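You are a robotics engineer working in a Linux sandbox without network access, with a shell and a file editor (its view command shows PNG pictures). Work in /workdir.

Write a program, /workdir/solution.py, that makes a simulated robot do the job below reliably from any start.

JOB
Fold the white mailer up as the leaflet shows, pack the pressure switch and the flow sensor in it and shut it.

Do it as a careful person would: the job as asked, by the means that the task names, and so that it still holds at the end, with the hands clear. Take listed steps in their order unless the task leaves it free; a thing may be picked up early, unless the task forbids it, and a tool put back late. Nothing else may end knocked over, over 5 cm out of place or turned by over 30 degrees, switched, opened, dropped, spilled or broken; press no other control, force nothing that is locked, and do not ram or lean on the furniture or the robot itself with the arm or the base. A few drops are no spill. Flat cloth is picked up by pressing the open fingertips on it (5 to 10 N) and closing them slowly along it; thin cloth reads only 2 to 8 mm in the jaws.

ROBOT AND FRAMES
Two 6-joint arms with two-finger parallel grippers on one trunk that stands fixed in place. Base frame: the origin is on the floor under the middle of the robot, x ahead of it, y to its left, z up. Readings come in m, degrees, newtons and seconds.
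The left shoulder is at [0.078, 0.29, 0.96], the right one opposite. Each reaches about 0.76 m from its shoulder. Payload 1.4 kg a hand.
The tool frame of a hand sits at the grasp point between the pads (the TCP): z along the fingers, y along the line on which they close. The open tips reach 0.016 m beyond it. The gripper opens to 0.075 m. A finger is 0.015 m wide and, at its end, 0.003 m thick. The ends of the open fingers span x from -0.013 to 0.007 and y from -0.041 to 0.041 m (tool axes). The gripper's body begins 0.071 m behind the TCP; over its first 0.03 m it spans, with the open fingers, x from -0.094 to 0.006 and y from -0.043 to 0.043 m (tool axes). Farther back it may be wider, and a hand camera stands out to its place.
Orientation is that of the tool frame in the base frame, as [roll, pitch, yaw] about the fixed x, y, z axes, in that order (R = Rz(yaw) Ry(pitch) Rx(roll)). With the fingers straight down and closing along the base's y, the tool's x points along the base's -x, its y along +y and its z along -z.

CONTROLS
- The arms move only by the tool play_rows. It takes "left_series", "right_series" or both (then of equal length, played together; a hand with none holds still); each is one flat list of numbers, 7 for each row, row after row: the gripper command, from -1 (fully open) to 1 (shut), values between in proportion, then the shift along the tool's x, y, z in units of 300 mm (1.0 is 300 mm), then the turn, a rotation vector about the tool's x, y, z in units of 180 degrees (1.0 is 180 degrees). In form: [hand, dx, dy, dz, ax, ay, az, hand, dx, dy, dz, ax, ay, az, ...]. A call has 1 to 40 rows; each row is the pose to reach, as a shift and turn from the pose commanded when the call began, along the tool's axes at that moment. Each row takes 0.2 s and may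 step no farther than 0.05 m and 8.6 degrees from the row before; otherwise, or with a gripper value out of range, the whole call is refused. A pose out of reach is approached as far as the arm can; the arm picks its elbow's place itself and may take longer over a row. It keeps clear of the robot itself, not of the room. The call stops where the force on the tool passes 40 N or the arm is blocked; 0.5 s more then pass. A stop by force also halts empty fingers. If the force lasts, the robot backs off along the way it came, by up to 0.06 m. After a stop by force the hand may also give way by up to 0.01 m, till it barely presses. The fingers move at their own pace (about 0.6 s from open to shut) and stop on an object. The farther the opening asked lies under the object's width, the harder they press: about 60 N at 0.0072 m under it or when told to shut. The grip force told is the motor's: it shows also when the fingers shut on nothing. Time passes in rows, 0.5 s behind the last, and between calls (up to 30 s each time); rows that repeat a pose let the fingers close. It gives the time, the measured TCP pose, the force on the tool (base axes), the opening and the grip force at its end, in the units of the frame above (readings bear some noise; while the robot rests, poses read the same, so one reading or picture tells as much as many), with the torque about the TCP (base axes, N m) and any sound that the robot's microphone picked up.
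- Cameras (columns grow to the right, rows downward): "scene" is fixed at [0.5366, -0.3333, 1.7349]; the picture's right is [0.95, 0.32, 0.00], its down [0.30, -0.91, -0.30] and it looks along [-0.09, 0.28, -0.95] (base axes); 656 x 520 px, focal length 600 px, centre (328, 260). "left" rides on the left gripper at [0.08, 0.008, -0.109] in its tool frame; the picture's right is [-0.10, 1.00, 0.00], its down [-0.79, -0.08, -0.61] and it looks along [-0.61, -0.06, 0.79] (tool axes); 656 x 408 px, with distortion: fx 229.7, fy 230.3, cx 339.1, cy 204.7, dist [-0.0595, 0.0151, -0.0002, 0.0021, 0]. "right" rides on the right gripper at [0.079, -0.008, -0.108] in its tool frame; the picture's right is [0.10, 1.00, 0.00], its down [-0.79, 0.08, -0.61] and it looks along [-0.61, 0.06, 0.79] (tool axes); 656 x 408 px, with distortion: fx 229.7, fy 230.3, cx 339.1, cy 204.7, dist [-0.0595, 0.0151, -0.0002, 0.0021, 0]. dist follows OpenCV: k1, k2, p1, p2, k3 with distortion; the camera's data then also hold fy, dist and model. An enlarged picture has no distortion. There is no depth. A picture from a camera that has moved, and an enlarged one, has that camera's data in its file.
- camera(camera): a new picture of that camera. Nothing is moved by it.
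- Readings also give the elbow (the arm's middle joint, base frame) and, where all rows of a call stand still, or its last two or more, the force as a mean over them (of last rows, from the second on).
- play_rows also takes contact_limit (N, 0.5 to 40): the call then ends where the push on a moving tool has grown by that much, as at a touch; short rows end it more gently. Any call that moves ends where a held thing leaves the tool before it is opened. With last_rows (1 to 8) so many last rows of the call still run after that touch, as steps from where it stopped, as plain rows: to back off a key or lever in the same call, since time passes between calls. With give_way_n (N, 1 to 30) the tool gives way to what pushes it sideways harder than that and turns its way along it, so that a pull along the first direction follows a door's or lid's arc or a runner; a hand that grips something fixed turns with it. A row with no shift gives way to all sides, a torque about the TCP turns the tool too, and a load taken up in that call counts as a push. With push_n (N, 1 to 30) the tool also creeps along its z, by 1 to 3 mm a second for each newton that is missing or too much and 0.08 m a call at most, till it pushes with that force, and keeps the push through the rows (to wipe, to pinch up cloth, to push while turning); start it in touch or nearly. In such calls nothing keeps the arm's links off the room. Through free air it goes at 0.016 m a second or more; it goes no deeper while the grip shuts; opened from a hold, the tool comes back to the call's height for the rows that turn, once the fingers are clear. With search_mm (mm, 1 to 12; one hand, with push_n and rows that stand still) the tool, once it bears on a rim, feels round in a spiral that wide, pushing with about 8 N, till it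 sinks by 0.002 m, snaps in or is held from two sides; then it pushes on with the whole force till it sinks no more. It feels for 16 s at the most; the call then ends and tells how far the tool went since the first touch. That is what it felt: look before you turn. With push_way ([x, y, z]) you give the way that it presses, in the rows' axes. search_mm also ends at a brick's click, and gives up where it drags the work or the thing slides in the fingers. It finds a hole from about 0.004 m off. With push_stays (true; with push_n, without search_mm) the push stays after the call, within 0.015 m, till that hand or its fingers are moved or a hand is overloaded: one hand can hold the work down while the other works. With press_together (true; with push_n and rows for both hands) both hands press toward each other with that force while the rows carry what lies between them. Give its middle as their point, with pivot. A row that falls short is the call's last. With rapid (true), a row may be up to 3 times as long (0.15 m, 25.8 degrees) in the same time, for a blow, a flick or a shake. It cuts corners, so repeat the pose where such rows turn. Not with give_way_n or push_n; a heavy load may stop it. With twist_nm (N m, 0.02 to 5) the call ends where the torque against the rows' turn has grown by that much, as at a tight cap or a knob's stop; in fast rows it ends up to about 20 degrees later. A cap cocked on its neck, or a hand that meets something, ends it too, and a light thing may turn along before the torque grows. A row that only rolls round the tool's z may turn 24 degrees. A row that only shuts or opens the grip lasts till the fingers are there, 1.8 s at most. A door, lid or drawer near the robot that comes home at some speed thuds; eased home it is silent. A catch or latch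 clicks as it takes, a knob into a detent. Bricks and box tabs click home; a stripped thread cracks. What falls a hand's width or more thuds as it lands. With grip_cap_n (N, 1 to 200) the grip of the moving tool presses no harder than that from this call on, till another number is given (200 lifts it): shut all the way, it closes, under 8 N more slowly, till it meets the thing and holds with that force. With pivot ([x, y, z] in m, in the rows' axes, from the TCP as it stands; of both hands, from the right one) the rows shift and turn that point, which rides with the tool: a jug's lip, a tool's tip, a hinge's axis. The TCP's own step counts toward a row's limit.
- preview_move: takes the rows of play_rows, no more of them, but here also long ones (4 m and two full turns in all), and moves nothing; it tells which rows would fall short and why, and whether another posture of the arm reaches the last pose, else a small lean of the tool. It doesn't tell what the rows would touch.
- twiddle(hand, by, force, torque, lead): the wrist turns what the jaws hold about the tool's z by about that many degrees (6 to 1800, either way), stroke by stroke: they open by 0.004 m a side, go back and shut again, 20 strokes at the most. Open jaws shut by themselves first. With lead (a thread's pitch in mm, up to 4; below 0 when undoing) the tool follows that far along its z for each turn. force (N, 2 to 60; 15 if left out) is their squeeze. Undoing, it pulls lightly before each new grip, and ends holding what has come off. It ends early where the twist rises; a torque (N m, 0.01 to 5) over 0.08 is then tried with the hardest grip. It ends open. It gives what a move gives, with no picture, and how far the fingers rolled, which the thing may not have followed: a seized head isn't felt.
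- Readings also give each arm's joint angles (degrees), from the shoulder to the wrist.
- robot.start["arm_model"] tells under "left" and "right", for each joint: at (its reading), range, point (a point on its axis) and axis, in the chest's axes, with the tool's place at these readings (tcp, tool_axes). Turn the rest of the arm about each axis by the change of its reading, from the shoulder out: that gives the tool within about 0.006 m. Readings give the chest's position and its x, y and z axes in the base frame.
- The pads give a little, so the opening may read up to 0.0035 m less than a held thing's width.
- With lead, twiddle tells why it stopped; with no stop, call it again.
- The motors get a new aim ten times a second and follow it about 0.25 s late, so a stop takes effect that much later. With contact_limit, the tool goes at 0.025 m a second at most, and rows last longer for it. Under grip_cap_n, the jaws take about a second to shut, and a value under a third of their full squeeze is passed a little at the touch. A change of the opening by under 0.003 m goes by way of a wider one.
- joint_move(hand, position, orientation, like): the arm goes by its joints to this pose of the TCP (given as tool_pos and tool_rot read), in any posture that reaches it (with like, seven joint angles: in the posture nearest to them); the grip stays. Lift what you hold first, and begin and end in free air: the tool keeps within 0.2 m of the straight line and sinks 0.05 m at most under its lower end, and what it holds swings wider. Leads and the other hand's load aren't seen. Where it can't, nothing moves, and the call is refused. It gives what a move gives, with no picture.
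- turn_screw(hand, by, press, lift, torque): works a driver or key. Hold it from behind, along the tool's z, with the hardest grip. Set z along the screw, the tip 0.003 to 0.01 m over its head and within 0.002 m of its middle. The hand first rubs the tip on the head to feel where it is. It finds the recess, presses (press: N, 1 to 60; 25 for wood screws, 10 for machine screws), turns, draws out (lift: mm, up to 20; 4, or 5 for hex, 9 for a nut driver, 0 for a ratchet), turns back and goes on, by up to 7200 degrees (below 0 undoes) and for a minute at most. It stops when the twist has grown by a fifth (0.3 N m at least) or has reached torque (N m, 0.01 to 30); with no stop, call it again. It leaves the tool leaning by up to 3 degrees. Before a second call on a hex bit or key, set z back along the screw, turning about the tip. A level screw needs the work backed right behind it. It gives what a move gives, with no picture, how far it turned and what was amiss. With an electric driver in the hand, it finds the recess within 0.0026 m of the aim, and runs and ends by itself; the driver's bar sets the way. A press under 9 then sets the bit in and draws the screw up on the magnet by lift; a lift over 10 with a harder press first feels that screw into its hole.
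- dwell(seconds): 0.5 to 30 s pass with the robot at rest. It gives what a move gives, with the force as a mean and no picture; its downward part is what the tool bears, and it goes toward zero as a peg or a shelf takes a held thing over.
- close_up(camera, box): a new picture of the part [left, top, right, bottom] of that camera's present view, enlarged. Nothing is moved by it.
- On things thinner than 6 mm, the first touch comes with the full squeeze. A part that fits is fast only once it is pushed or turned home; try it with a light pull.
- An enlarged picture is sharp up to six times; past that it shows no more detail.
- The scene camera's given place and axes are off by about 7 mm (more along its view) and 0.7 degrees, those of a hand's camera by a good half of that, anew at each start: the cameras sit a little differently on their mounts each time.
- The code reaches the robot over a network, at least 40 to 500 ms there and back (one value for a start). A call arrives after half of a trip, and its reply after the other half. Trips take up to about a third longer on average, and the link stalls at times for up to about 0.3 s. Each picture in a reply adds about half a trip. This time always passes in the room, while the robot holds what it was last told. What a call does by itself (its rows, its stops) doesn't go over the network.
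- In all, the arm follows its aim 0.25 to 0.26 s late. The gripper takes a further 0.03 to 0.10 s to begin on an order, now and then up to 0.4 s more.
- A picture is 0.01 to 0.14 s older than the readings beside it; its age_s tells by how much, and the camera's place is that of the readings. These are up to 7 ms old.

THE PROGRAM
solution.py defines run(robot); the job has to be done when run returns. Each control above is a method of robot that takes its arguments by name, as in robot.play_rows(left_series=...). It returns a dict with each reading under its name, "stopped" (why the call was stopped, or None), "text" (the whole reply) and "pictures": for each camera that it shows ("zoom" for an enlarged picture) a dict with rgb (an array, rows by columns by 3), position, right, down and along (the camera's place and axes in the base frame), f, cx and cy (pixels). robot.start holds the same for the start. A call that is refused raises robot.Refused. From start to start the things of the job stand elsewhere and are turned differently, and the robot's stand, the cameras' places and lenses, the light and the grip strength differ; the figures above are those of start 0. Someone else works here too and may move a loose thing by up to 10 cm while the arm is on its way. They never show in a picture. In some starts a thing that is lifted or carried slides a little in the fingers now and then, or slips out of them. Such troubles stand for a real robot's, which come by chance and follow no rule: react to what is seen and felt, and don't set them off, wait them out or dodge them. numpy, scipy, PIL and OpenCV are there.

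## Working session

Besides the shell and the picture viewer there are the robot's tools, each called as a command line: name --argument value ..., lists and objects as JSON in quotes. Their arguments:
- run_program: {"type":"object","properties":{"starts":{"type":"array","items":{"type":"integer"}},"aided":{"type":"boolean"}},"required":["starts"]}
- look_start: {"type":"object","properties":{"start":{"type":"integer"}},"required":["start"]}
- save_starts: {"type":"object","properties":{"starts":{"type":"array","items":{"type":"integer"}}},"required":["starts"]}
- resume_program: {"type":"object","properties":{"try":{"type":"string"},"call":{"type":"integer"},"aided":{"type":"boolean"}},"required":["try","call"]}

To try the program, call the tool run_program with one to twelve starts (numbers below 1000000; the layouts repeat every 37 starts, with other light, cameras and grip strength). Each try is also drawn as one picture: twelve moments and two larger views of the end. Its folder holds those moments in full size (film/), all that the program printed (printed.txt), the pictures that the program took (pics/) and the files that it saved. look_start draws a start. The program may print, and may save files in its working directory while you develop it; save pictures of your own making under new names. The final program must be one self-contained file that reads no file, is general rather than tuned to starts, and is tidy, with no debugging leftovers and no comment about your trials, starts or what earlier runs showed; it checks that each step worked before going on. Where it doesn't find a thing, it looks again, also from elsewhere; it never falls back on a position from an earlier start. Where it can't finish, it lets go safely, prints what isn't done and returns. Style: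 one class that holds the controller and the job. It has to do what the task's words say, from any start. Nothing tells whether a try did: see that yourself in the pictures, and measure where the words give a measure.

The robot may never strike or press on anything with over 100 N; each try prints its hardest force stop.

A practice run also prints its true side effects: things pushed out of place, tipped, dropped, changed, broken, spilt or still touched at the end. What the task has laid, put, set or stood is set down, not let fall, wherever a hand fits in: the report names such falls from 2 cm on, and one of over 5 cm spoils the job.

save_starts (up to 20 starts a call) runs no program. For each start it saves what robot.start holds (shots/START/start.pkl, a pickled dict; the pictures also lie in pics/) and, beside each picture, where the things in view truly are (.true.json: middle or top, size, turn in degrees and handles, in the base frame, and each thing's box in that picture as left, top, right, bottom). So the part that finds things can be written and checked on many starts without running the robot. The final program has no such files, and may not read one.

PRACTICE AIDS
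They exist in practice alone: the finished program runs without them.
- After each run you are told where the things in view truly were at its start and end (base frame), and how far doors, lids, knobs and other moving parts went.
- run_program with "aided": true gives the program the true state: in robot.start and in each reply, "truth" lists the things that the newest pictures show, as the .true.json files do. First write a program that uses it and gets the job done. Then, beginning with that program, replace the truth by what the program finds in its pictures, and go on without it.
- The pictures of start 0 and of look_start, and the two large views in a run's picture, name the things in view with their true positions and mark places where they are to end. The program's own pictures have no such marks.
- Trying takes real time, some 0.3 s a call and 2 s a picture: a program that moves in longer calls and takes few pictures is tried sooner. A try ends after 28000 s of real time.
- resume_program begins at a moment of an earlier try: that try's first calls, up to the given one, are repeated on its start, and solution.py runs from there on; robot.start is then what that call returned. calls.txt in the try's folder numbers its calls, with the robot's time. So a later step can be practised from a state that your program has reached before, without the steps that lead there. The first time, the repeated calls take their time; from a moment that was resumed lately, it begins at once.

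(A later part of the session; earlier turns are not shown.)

View /workdir/v/a.png

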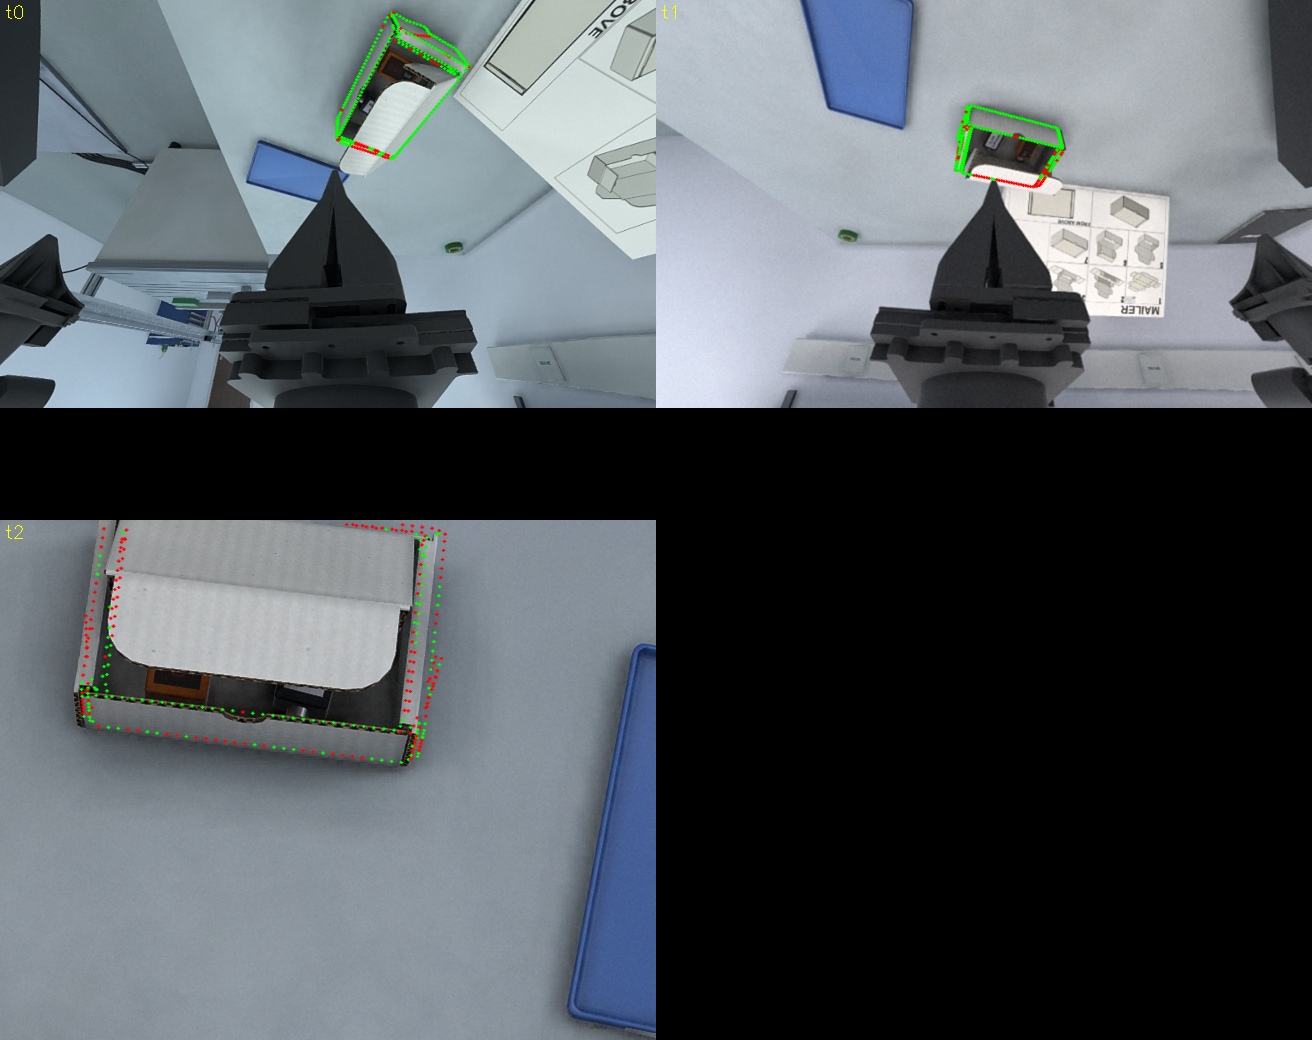

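```bash
cd /workdir && cat src/g_job.py
```

```text
    # ------------------------------------------------------------ getting the mailer in hand and in place

    def approach(self, act, **doubts):
        """Travels to an act's first move and looks from there, till the mailer is found where it was thought to be."""
        for _ in range(3):
            self.travel(placed(self.frame, act[0]))
            if self.look(act[0].side, **doubts) < 14:
                return
            require(self.fits_here(act) > -0.4, "the mailer has been moved")
        raise Snag("the mailer does not stay in its place")

    def make_ready(self, plan, then=list, **doubts):
        """Brings the held mailer to where there is room for a planned act and for what comes then, and approaches it."""
        for _ in range(3):
            self.bring(plan() + then())
            self.approach(plan(), **doubts)
            if self.fits_here(plan() + then()) > 0.2:
                return

    def slide(self, goal):
        """Slides the flat blank by one stroke toward a goal."""
        detours = self.place + self.chance.random((400, 1)) * (goal - self.place) + self.chance.normal(size=(400, 3)) * (45, 45, 15)
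        corners, _ = route(self.place, goal, lambda places: self.mailer_room(frames_at(places), self.shape), 25, np.array([6, 6, 2]), detours)
        way = next((corner for corner in corners[1:] if norm((corner - self.place) * (1, 1, 3)) > 20), goal) - self.place
        way /= max(1, abs(way[2]) / 55, norm(way[:2]) / 220)
        spots = [spot for spot in SPOTS if spot[1] < 50 or self.shape.get("back", 0) < 12]
        spots.sort(key=lambda spot: -self.frame[1, :2] @ spot)
        pairs = [pair for pair in itertools.combinations(spots, 2) if 150 < norm(pair[0] - pair[1]) < 265]
        for end, enough in zip(self.place + np.outer((1, 0.5, 0.25), way), (1.2, 0.7, 0.3)):
            acts = [sliding(self.place, end, pair) for pair in pairs]
            least, cramp = np.hstack([self.leeway(act, end[None])[1:] for act in acts])
            if least.max() > enough:
                act = acts[np.argmin(np.where(least > enough, cramp, np.inf))]
                break
        else:
            raise Snag("there is no room to slide the blank")
        self.gather(act[1])
        if self.look(*HANDS) < 14:
            self.perform(act, end, feel=True)
            self.look(*HANDS, doubt=14)

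    def slide_for(self, act):
        """Slides the flat blank till there is room for an act."""
        for attempt in range(9):
            goal, leeway = self.station(act)
            if self.fits_here(act) > min(leeway - 0.15, 1) - 0.1 * attempt or norm((goal - self.place) * (1, 1, 3)) < 12:
                return
            self.slide(goal)
        raise Snag("the blank could not be slid to where there is room")

    def take(self, side, hold):
        """Pinches the card, and then lets the other hand go."""
        if not self.holders:
            self.park(-side)
        self.approach(taking(hold(side, self.shape)))
        self.holders.add(side)
        self.perform(taking(hold(side, self.shape)))
        require(0.8 < self.opening(side) < 11, "the jaws missed the card")
        self.leave(-side)

    def leave(self, side):
        if side in self.holders:
            self.holders.remove(side)
            self.perform(leaving(self.hold(side)))

    def take_any(self):
        leeways = {(side, hold): self.fits_here(taking(hold(side, self.shape))) for side, hold in self.holds()}
        require(max(leeways.values(), default=-1) > -0.6, "the mailer lies where no hand can take it")
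        self.take(*max(leeways, key=leeways.get))

    def carry_for(self, act, choices=(STATIONS,), **terms):
        """The holding hand takes the mailer to where there is most room for an act, among the first choice of places that will do."""
        (side,) = self.holders
        hold = self.hold(side)
        for places in choices:
            goal, leeway = self.station(carrying(hold) + taking(hold) + act, places, **terms)
            if leeway > 0.3:
                break
        require(leeway > -1.2, "there is no room to work")
        self.park(-side)
        self.perform(carrying(hold), goal)
        require(self.opening(side) > 0.8, "the mailer has slipped out of the jaws")

    def bring(self, act):
        if self.fits_here([{}, self.hold(*self.holders)] + act) < 1.2:
            self.carry_for(act)

    def get_hold(self, side, hold):
        """Gets the mailer into a hand; if it is out of that hand's reach, the other one brings it."""
        def act(side, hold):
            return taking(hold(side, self.shape))

        if side in self.holders and apart(self.hold(side).hand, hold(side, self.shape).hand)[0] < 25:
            return
        if not self.holders and self.fits_here(act(side, hold)) < 0.3:
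            self.take_any()
        if -side in self.holders:
            self.bring(act(side, hold) + leaving(self.hold(-side)))
        elif self.fits_here(act(side, hold)) < 0.3:
            self.bring(act(side, hold))
        self.leave(side)
        self.take(side, hold)

    def holds(self):
        """The holds that the mailer offers as it is."""
        def offered(side):
            return {lid_hold: self.angle("back") > 30 and self.angle(("wing", side)) < 20,
                    tuck_hold: self.angle("tuck") > 35 and self.angle(("wing", side)) >= 20,
                    front_hold: self.angle("front") > 55 and self.angle("lid") < 15,
                    wall_hold: self.is_locked(side) and self.angle("lid") < 15}

        return [(side, hold) for side in HANDS for hold, there in offered(side).items() if there]

    # ------------------------------------------------------------ the job

    def get_under_front(self):
        """Pries the front wall off the bench and gets a finger of the right hand under it."""
        self.slide_for(FIRST_FOLDS)
        self.gather((PRY_DOWN[0], UNDER_FRONT[0]))
        self.approach(FIRST_FOLDS[1:])
        self.travel(placed(self.frame, UNDER_FRONT[0]))
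        self.perform(PRY_DOWN + UNDER_FRONT[:2], feel=True)
        self.perform(PRY_UP, grip=14)
        lifted = self.opening(LEFT) > 52 or self.angle("front") > 7
        if lifted:
            self.perform(UNDER_FRONT[2:], grip=14)
        self.perform(PRY_OFF)
        require(lifted, "the finger slipped off the front wall's edge")

    def fold_front(self):
        """On the way, the back wall gets its first crease: it is pinned down while the floor is raised."""
        if self.angle("front") > 62 and self.angle("back") > 22:
            return
        self.get_under_front()
        if self.angle("back") > 22:
            self.begin(PIN_FLOOR, feel=True)
        else:
            self.begin(PIN_BACK + RAISE_FLOOR, feel=True)
            self.perform(PIN_BACK[-3:0:-1] + LAY_FLOOR, feel=True)
        self.look(RIGHT, unsure=["back"])
        require(self.angle("back") > 22, "the back wall did not come up")
        self.perform(RAISE_FRONT + OFF_FRONT + PIN_FLOOR[-3::-1])
        self.look(*HANDS, unsure=["front"])
        require(self.angle("front") > 58, "the front wall does not stand")

    def fold_back(self):
        self.get_hold(LEFT, ear_hold)
        self.park(RIGHT)
        act = raising_back(self.shape["back"])
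        self.perform(act, self.station(act + leaving(act[-2]) + taking(lid_hold(LEFT, act[-1])))[0])
        self.leave(LEFT)
        self.look(LEFT, doubt=12, unsure=["back"])
        require(self.shape["back"] > 55, "the back wall does not stand")

    def steady(self, side, act, back):
        """Holds the mailer by its lid where there is room for the other hand's act."""
        self.get_hold(side, lid_hold)
        self.bring(standing_back(side, back) + act)
        self.perform(standing_back(side, back))
        self.approach(act)

    def fold_ears(self, side):
        back_ear, front_ear = ("back ear", side), ("front ear", side)
        for _ in range(3):
            self.steady(-side, folding_back_ear(side, {"back": 80}) + folding_front_ear(side, self.shape), 80)
            if self.angle(back_ear) < 60:
                self.perform(folding_back_ear(side, self.shape))
                self.look(side, doubt=8, unsure=[back_ear])
            self.perform([steadying(-side, self.shape["back"] + self.shape["lid"] / 2)] + folding_front_ear(side, self.shape))
            self.look(side, unsure=[back_ear, front_ear])
            if self.angle(back_ear) > 50 and self.angle(front_ear) > 70:
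                return
        raise Snag("an ear does not stay in")

    def crease_side(self, side):
        self.steady(-side, creasing_side(side, steadying(-side, 80)), 80)
        self.perform(creasing_side(side, self.hold(-side)))
        self.look(side, unsure=[("outer", side)])
        require(self.shape["outer", side] > 30, "the side wall did not come up")

    def square_up(self, side):
        """Gets both ears of a side into that hand's jaws, with the front and back walls upright."""
        def turning():
            return taking(slant_front_hold(-side, self.shape)) + squaring_front(-side, self.shape["front"])

        self.steady(-side, gathering_ears(side) + pinching_ears(side, self.pinch_at) + [backed(steadying(-side, 87), 75, 32)] + turning(), 84)
        self.perform(gathering_ears(side))
        self.look(side)
        self.perform(pinching_ears(side, self.pinch_at))
        self.check_pinch(1.55 < self.opening(side) < 5, 3, "the jaws missed the ears")
        self.holders.add(side)
        self.perform([self.hold(side)] * 2, grip=4)
        self.leave(-side)
        self.approach(turning(), unsure=["front"])
        self.perform(turning())
        self.perform(easing_walls(self.hold(side)), grip=5)
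        self.perform([self.hold(side)] * 3)
        self.perform(leaving(slant_front_hold(-side, self.shape)))
        self.look(-side, unsure=["front", "back"])
        self.check_pinch(self.angle("back") > 82, 3, "the back wall does not stay upright")
        self.check_pinch(self.angle("front") > 82, -3, "the front wall does not stay upright")

    def check_pinch(self, condition, remedy, trouble):
        """If an ear is not held, the next pinch is shifted toward it."""
        if not condition:
            self.pinch_at = np.clip(self.pinch_at + remedy, 0, 12)
            raise Snag(trouble)

    def lock_side(self, side):
        self.bring(rolling(side, self.shape) + clamping(side))
        self.perform([led(self.hold(-side), press=8)])
        self.approach(rolling(side, self.shape))
        clicks = self.clicks
        try:
            self.perform(rolling(side, self.shape))
            require(self.hand(side)[2, 3] < self.moves[side].hand[2, 3] + 14, "the inner wall does not go down")
            for press, grip in itertools.product((21, 25, 28), (200, 12, 7.5, 4)):
                if self.clicks == clicks:
                    self.perform(clamping(side) * (grip == 200) + locking(side, press), grip=grip)
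            self.perform(locking(side, 0), grip=12)
            self.perform(off_side(side))
        finally:
            angles = (90, 80, 100) if self.clicks > clicks else (45, 48, 50)
            self.shape.update(zip(itertools.product(("outer", "top", "inner"), [side]), angles))
        require(self.is_locked(side), "the tab did not click home")

    def is_locked(self, side):
        return min(self.angle(("outer", side)), self.angle(("inner", side))) > 80

    def first_side(self):
        if not self.is_locked(RIGHT):
            self.square_up(LEFT)
            self.lock_side(RIGHT)

    def second_side(self):
        if not self.is_locked(LEFT):
            self.get_hold(RIGHT, wall_hold)
            self.lock_side(LEFT)

    def on_tray(self, point):
        tray = self.things[TRAY]
        return (2 * np.abs(carry(inv(tray.frame), point)) < tray.size)[:2].all()

    def in_mailer(self, item):
        return (np.abs(carry(inv(self.frame), self.things[item].frame[:3, 3])[:2]) < (80, 52)).all()

    def spot(self, item, camera, reach):
        """Seeks an item with a camera, within reach of where it was last seen; notes where it is and tells whether it was found."""
        guesses = [self.things.get(item, self.things[TRAY]).frame[:3, 3] * (1, 1, 0)]
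        roughly = find_block(self.shot(camera).view, item, guesses[0], reach)
        if roughly:
            guesses = [roughly.frame[:3, 3] * (1, 1, 0)] + guesses * int(norm((roughly.frame[:3, 3] - guesses[0])[:2]) > 20)
        blocks = [find_block(self.shot(camera, guess + CORNERS * (75, 75, 25)).view, item, guess, 70, 4.0 * self.on_tray(guess)) for guess in guesses]
        if any(blocks):
            self.things[item] = min(filter(None, blocks), key=lambda block: block.misfit)
        return any(blocks)

    def seek(self, item):
        """Finds an item with the scene camera or else, from a few places, with the hands' cameras."""
        if self.spot(item, SCENE, 500):
            return
        for side in HANDS:
            self.leave(side)
        self.park_both()
        if self.spot(item, SCENE, 500):
            return
        last = self.things.get(item, self.things[TRAY]).frame[:3, 3]
        for side, target in itertools.product((RIGHT, LEFT), (last, (last + self.frame[:3, 3]) / 2, self.frame[:3, 3])):
            with contextlib.suppress(Snag):
                self.travel(self.vantage(side, target))
            found = self.spot(item, side, 500) or self.spot(item, SCENE, 500)
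            self.park(side)
            if found:
                return
        raise Snag(f"the {item} was not found")

    def fetcher(self, item):
        """The hand that is to fetch an item."""
        point = self.things[item].frame[:3, 3]
        return LEFT if point[1] > 50 and reach_to(RIGHT, point) > 590 else RIGHT

    def best_grasp(self, item, mind_mailer=True):
        """The handiest grasp of an item where it lies, or None."""
        leeway = self.hand_leeway(self.fetcher(item), self.things[item].frame @ GRASPS.hand, item, mind_mailer)
        best = np.argmin(GRASPS.awkward + 30 * np.maximum(0.7 - leeway, 0) ** 2 + 99 * (leeway < 0))
        return Grasp(*(column[best] for column in GRASPS)) if leeway[best] >= 0 else None

    def grasp_for(self, item):
        grasp = self.best_grasp(item)
        require(grasp, f"the {item} cannot be grasped where it lies")
        return grasp

    def way_nearer(self, item):
        """The moves that draw an item toward the shoulder, on the tray past its middle; if it can, the finger reaches over the far edge."""
        side, block, tray = self.fetcher(item), self.things[item], self.things[TRAY]
        top = carry(block.frame, block.size[2] * Z)
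        inward = leaning(outward(side, top), -90)
        way = (tray.frame[:3, 3] - top) * (1, 1, 0) + 32 * inward if self.on_tray(top) else 50 * inward
        edge = -way / np.max(2 * np.abs(way @ block.frame[:3, :3]) / block.size)
        acts = [drawing(side, top + share * (edge - 12 * inward), way) for share in np.linspace(1, 0, 9)]
        return next((act for act in acts if joint_room(true_joints(side, act[2].hand, self.faults[side])).min() > 3), acts[-1])

    def is_far(self, item):
        """Whether an item is awkward to grasp for lying far off, and has a free way to come nearer."""
        grasp, moves, start = self.best_grasp(item, False), self.way_nearer(item), self.things[item].frame[:2, 3]
        goal = start + (moves[-1].hand - moves[0].hand)[:2, 3]
        free = all(norm(block.frame[:2, 3] - goal) > 60 for name, block in self.things.items() if name in ITEMS and name != item)
        now, then = (reach_to(moves[0].side, point) for point in (start, goal))
        return now > max(600, then + 20) and not self.in_mailer(item) and (not grasp or (grasp.awkward > 3.2 and free))

    def clear_way(self, items):
        """Puts the mailer where it can be packed, out of the way of the hand that fetches the items and with its front toward them."""
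        def fetching(item):
            grasp = self.best_grasp(item, False)
            return picking(self.fetcher(item), self.things[item].frame @ grasp.hand, JAWS)[:3] if grasp else self.way_nearer(item)

        balls = np.array([hull(move.side, solve(move.side, move.hand), JAWS) for item in items for move in fetching(item)])
        arm, radii = cKDTree(balls.reshape(-1, 3)), np.r_[np.tile(np.maximum(BALL_RADII, 25), len(balls)), 0]

        def room(places):
            distance, nearest = arm.query(carry(frames_at(places), outline_points(self.shape, 45)), distance_upper_bound=110)
            return (distance - radii[nearest]).min(1)

        def averted(places):
            u, v, _ = carry(inv(frames_at(places)), self.things[items[0]].frame[:3, 3]).T
            return np.maximum(atan(v, np.abs(u)), 0) / 60

        here, act = self.place[None], [{}] + [beat for u in BAYS for beat in stowing(self.fetcher(items[0]), u)]
        grasp = self.best_grasp(items[0])
        will_do = self.fits_here(act[1:]) > 0.6 and (room(here)[0] > 20 or (grasp and grasp.awkward < 3))
        if not will_do or (self.holders and (room(here)[0] < 45 or averted(here)[0] > 0.4)):
            if not self.holders:
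                self.take_any()
            rooms = room(STATIONS[::3])
            self.carry_for(act, [STATIONS[::3][rooms > wanted] for wanted in (55, 35, 15, -25)], together=False, drawback=averted)
        for side in HANDS:
            self.leave(side)
        self.park(-self.fetcher(items[0]))

    def pick(self, item):
        """Makes sure from close by that an item is still in its place, and lifts it."""
        side = self.fetcher(item)
        if self.is_far(item):
            self.travel(self.way_nearer(item)[0])
            self.go(self.way_nearer(item))
            self.park(side)
            self.seek(item)
        side, block = self.fetcher(item), self.things[item]
        self.travel(picking(side, block.frame @ self.grasp_for(item).hand, JAWS)[0])
        require(self.spot(item, side, 130), f"the {item} is gone from its place")
        along, across, _ = carry(inv(block.frame), self.things[item].frame[:3, 3])
        require(np.hypot(along, across) < 22, f"the {item} has been moved")
        self.things[item] = block._replace(frame=block.frame @ pose((0.2 * along, 0.8 * across, 0)))
        grasp = self.grasp_for(item)
        self.last_pick = picking(side, self.things[item].frame @ grasp.hand, grasp.opening)
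        self.travel(self.last_pick[0])
        self.go(self.last_pick[:3])
        self.go(self.last_pick[3:-1])
        if self.opening(side) > block.size[1] + 2.5:
            self.go(self.last_pick[2:3] * 3 + self.last_pick[1::-1])
            raise Snag(f"the {item} sat askew in the jaws")
        self.lifted.add(item)
        self.go(self.last_pick[-1:])
        require(self.laden(side), f"the jaws missed the {item}")
        del self.things[item]
        return side, grasp

    def note_if_packed(self, item):
        """An item that was just seen counts as packed if it lies in the mailer, clear of the lid's flaps and of the other bay."""
        block = self.things[item]
        u, v, _ = carry(inv(self.frame) @ block.frame, CORNERS * block.size).T
        if np.abs(u).max() < 60 and -44 < v.min() and v.max() < 54 and (self.packed or min(u.max(), -u.min()) < 8):
            self.packed[item] = u.mean()
            del self.things[item]

    def pack_next(self):
        """Packs the nearer of the items that are not packed yet. One that has fallen into the mailer is taken up and set down anew."""
        count, items = len(self.packed), [item for item in ITEMS if item not in self.packed]
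        for side in set(HANDS) - self.holders:
            self.park(side)
        for item in items:
            self.seek(item)
            if item not in self.lifted or not self.best_grasp(item):
                self.note_if_packed(item)
        if len(self.packed) > count or not items:
            return
        items.sort(key=lambda item: (not self.in_mailer(item), reach_to(RIGHT, self.things[item].frame[:3, 3])))
        if not self.in_mailer(items[0]):
            self.clear_way([item for item in items if self.fetcher(item) == self.fetcher(items[0])])
        self.stow(items[0], *self.pick(items[0]))

    def stow(self, item, side, grasp):
        bay = next((np.clip(u - 54 * np.sign(u), -36, 36) for u in self.packed.values()), BAYS[0])
        act, slipped = stowing(side, bay, grasp, self.opening(side)), f"the {item} has slipped out of the jaws"
        self.approach(act)
        require(self.laden(side), slipped)
        self.perform(act[:2])
        self.perform(act[2:3], grip=7)
        require(self.laden(side), slipped)
        self.perform(act[3:], grip=7)
        self.lifted.remove(item)
        self.things[item] = Block(self.frame @ lying(bay, 0, 90), BLOCKS[item], 0)
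        if self.spot(item, side, 100):
            self.note_if_packed(item)
        if item not in self.packed:
            self.park(side)
            self.seek(item)
            self.note_if_packed(item)
        require(item in self.packed, f"the {item} does not lie well in the mailer")

    def fold_tuck(self):
        self.get_hold(LEFT, lid_hold)
        self.make_ready(lambda: swinging_tuck(self.shape))
        self.perform(swinging_tuck(self.shape))
        self.look(RIGHT, unsure=["tuck"])
        require(self.angle("tuck") > 35, "the tuck did not fold over")

    def fold_wing(self, side, then):
        """Folds a wing flat on the lid and keeps hold of both."""
        def act():
            swing = swinging_wing(side, self.shape, self.hold(-side)) if self.angle(("wing", side)) < 38 else []
            return swing + flattening_wing(side, self.shape, self.hold(-side))

        self.make_ready(act, then)
        self.perform(act())
        self.holders.add(side)
        require(3.5 < self.opening(side) < 10, "the wing did not fold over")

    def fold_wings(self):
        """Ends with the lid half down, its right wing inside the box and its left wing in the left hand."""
        if min(self.angle(("wing", side)) for side in HANDS) > 75:
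            self.gather(flattening_wings(self.shape)[0])
            require(self.look(*HANDS) < 14, "the mailer has been moved")
            self.perform(flattening_wings(self.shape))
            self.holders.update(HANDS)
            require(all(3.5 < self.opening(side) < 10 for side in HANDS), "the jaws missed the wings")
        else:
            self.get_hold(LEFT, lid_hold if self.angle(("wing", LEFT)) < 20 else tuck_hold)
            self.fold_wing(RIGHT, lambda: [backed(self.hold(LEFT), 75, 32)])
            self.leave(LEFT)
            self.fold_wing(LEFT, lambda: tilting_lid(self.shape) + off_wing(RIGHT, {**self.shape, **tilting_lid(self.shape)[-2]}))
        self.perform(tilting_lid(self.shape))
        self.holders.remove(RIGHT)
        self.perform(off_wing(RIGHT, self.shape))

    def shut_lid(self):
        def acts():
            hold, lowered = self.hold(LEFT), {**self.shape, "lid": 68}
            return folding_tuck(hold, self.shape), lowering_lid(hold, self.shape), shutting(led(hold, refold("lid", self.shape, lid=68)), lowered)

        self.fold_wings()
        self.make_ready(lambda: sum(acts(), []), unsure=["tuck"])
        for act in acts():
            self.perform(act)
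        self.holders.remove(LEFT)
        self.inspect(["lid"])
        require(self.angle("lid") > 85, "the lid does not stay shut")

    def steps(self):
        """Each step's words, its method, and the creases that may stand anyhow if it is broken off."""
        walls = ["front", "back"]
        steps = [("find the mailer", self.survey, None),
                 ("make room", lambda: self.slide_for(FIRST_FOLDS), []),
                 ("fold the front wall up", self.fold_front, walls),
                 ("fold the back wall up", self.fold_back, walls)]
        for side in (RIGHT, LEFT):
            ears = [("front ear", side), ("back ear", side)]
            steps += [(f"fold the {HANDS[side]} ears in", partial(self.fold_ears, side), walls + ears),
                      (f"raise the {HANDS[side]} wall", partial(self.crease_side, side), walls + ears + [("outer", side)])]
        return steps + [("roll and lock the right wall", self.first_side, walls + [("inner", RIGHT)]),
                        ("roll and lock the left wall", self.second_side, [("inner", LEFT)]),
                        ("pack the first item", self.pack_next, []),
                        ("pack the second item", self.pack_next, []),
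                        ("fold the tuck over", self.fold_tuck, ["tuck"]),
                        ("fold the wings in and shut the lid", self.shut_lid, ["lid", "tuck", ("wing", LEFT), ("wing", RIGHT)])]

    def let_go(self):
        """Puts a held item back where it was taken, and draws both hands out of the mailer."""
        if self.last_pick and self.laden(side := self.last_pick[0].side):
            self.go([Move(side, pose(max(0, 90 - self.hand(side)[2, 3]) * Z) @ self.hand(side))])
            self.travel(self.last_pick[-1])
            self.go(self.last_pick[-1:1:-2] + self.last_pick[2:3] * 2 + self.last_pick[1::-1])
        card = cKDTree(card_points(self.shape))
        for side in sorted(HANDS, key=self.holders.__contains__):
            if card.query(self.hand(side)[:3, 3])[0] < 45:
                move = Move(side, self.hand(side), min(self.opening(side) + 18, JAWS) * (self.opening(side) > 0.8))
                for away in (backed(move, 100, move.opening), backed(move, 70, move.opening), led(move, pose(60 * Z))):
                    with contextlib.suppress(Snag):
                        self.go([move, move, away])
                        break
        self.holders.clear()

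    def inspect(self, unsure):
        """Looks at the mailer afresh with all three cameras, the hands well clear of it."""
        self.park_both()
        views = []
        for side in HANDS:
            with contextlib.suppress(Snag):
                self.travel(self.vantage(side, carry(self.frame, (0, 20, 40))))
                views.append(self.shot(side).view)
            self.park(side)
        self.make_out(views + [self.shot(SCENE, card_points(self.shape)).view], 20, unsure)

    def do_job(self):
        steps = self.steps()
        for number, (words, step, creases) in enumerate(steps):
            for attempt in range(7):
                try:
                    if attempt and creases is not None:
                        self.let_go()
                        self.inspect(creases)
                    step()
                    break
                except (Snag, self.robot.Refused, ValueError, LookupError) as snag:
                    print(f"Trying to {words}: {snag}.")
            else:
                with contextlib.suppress(Snag):
                    self.let_go()
                    self.park_both()
                print("Not done: " + "; ".join(step[0] for step in steps[number:]) + ".")
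                return
        print("The mailer is folded, packed and shut.")


def run(robot):
    MailerPacker(robot).do_job()
```

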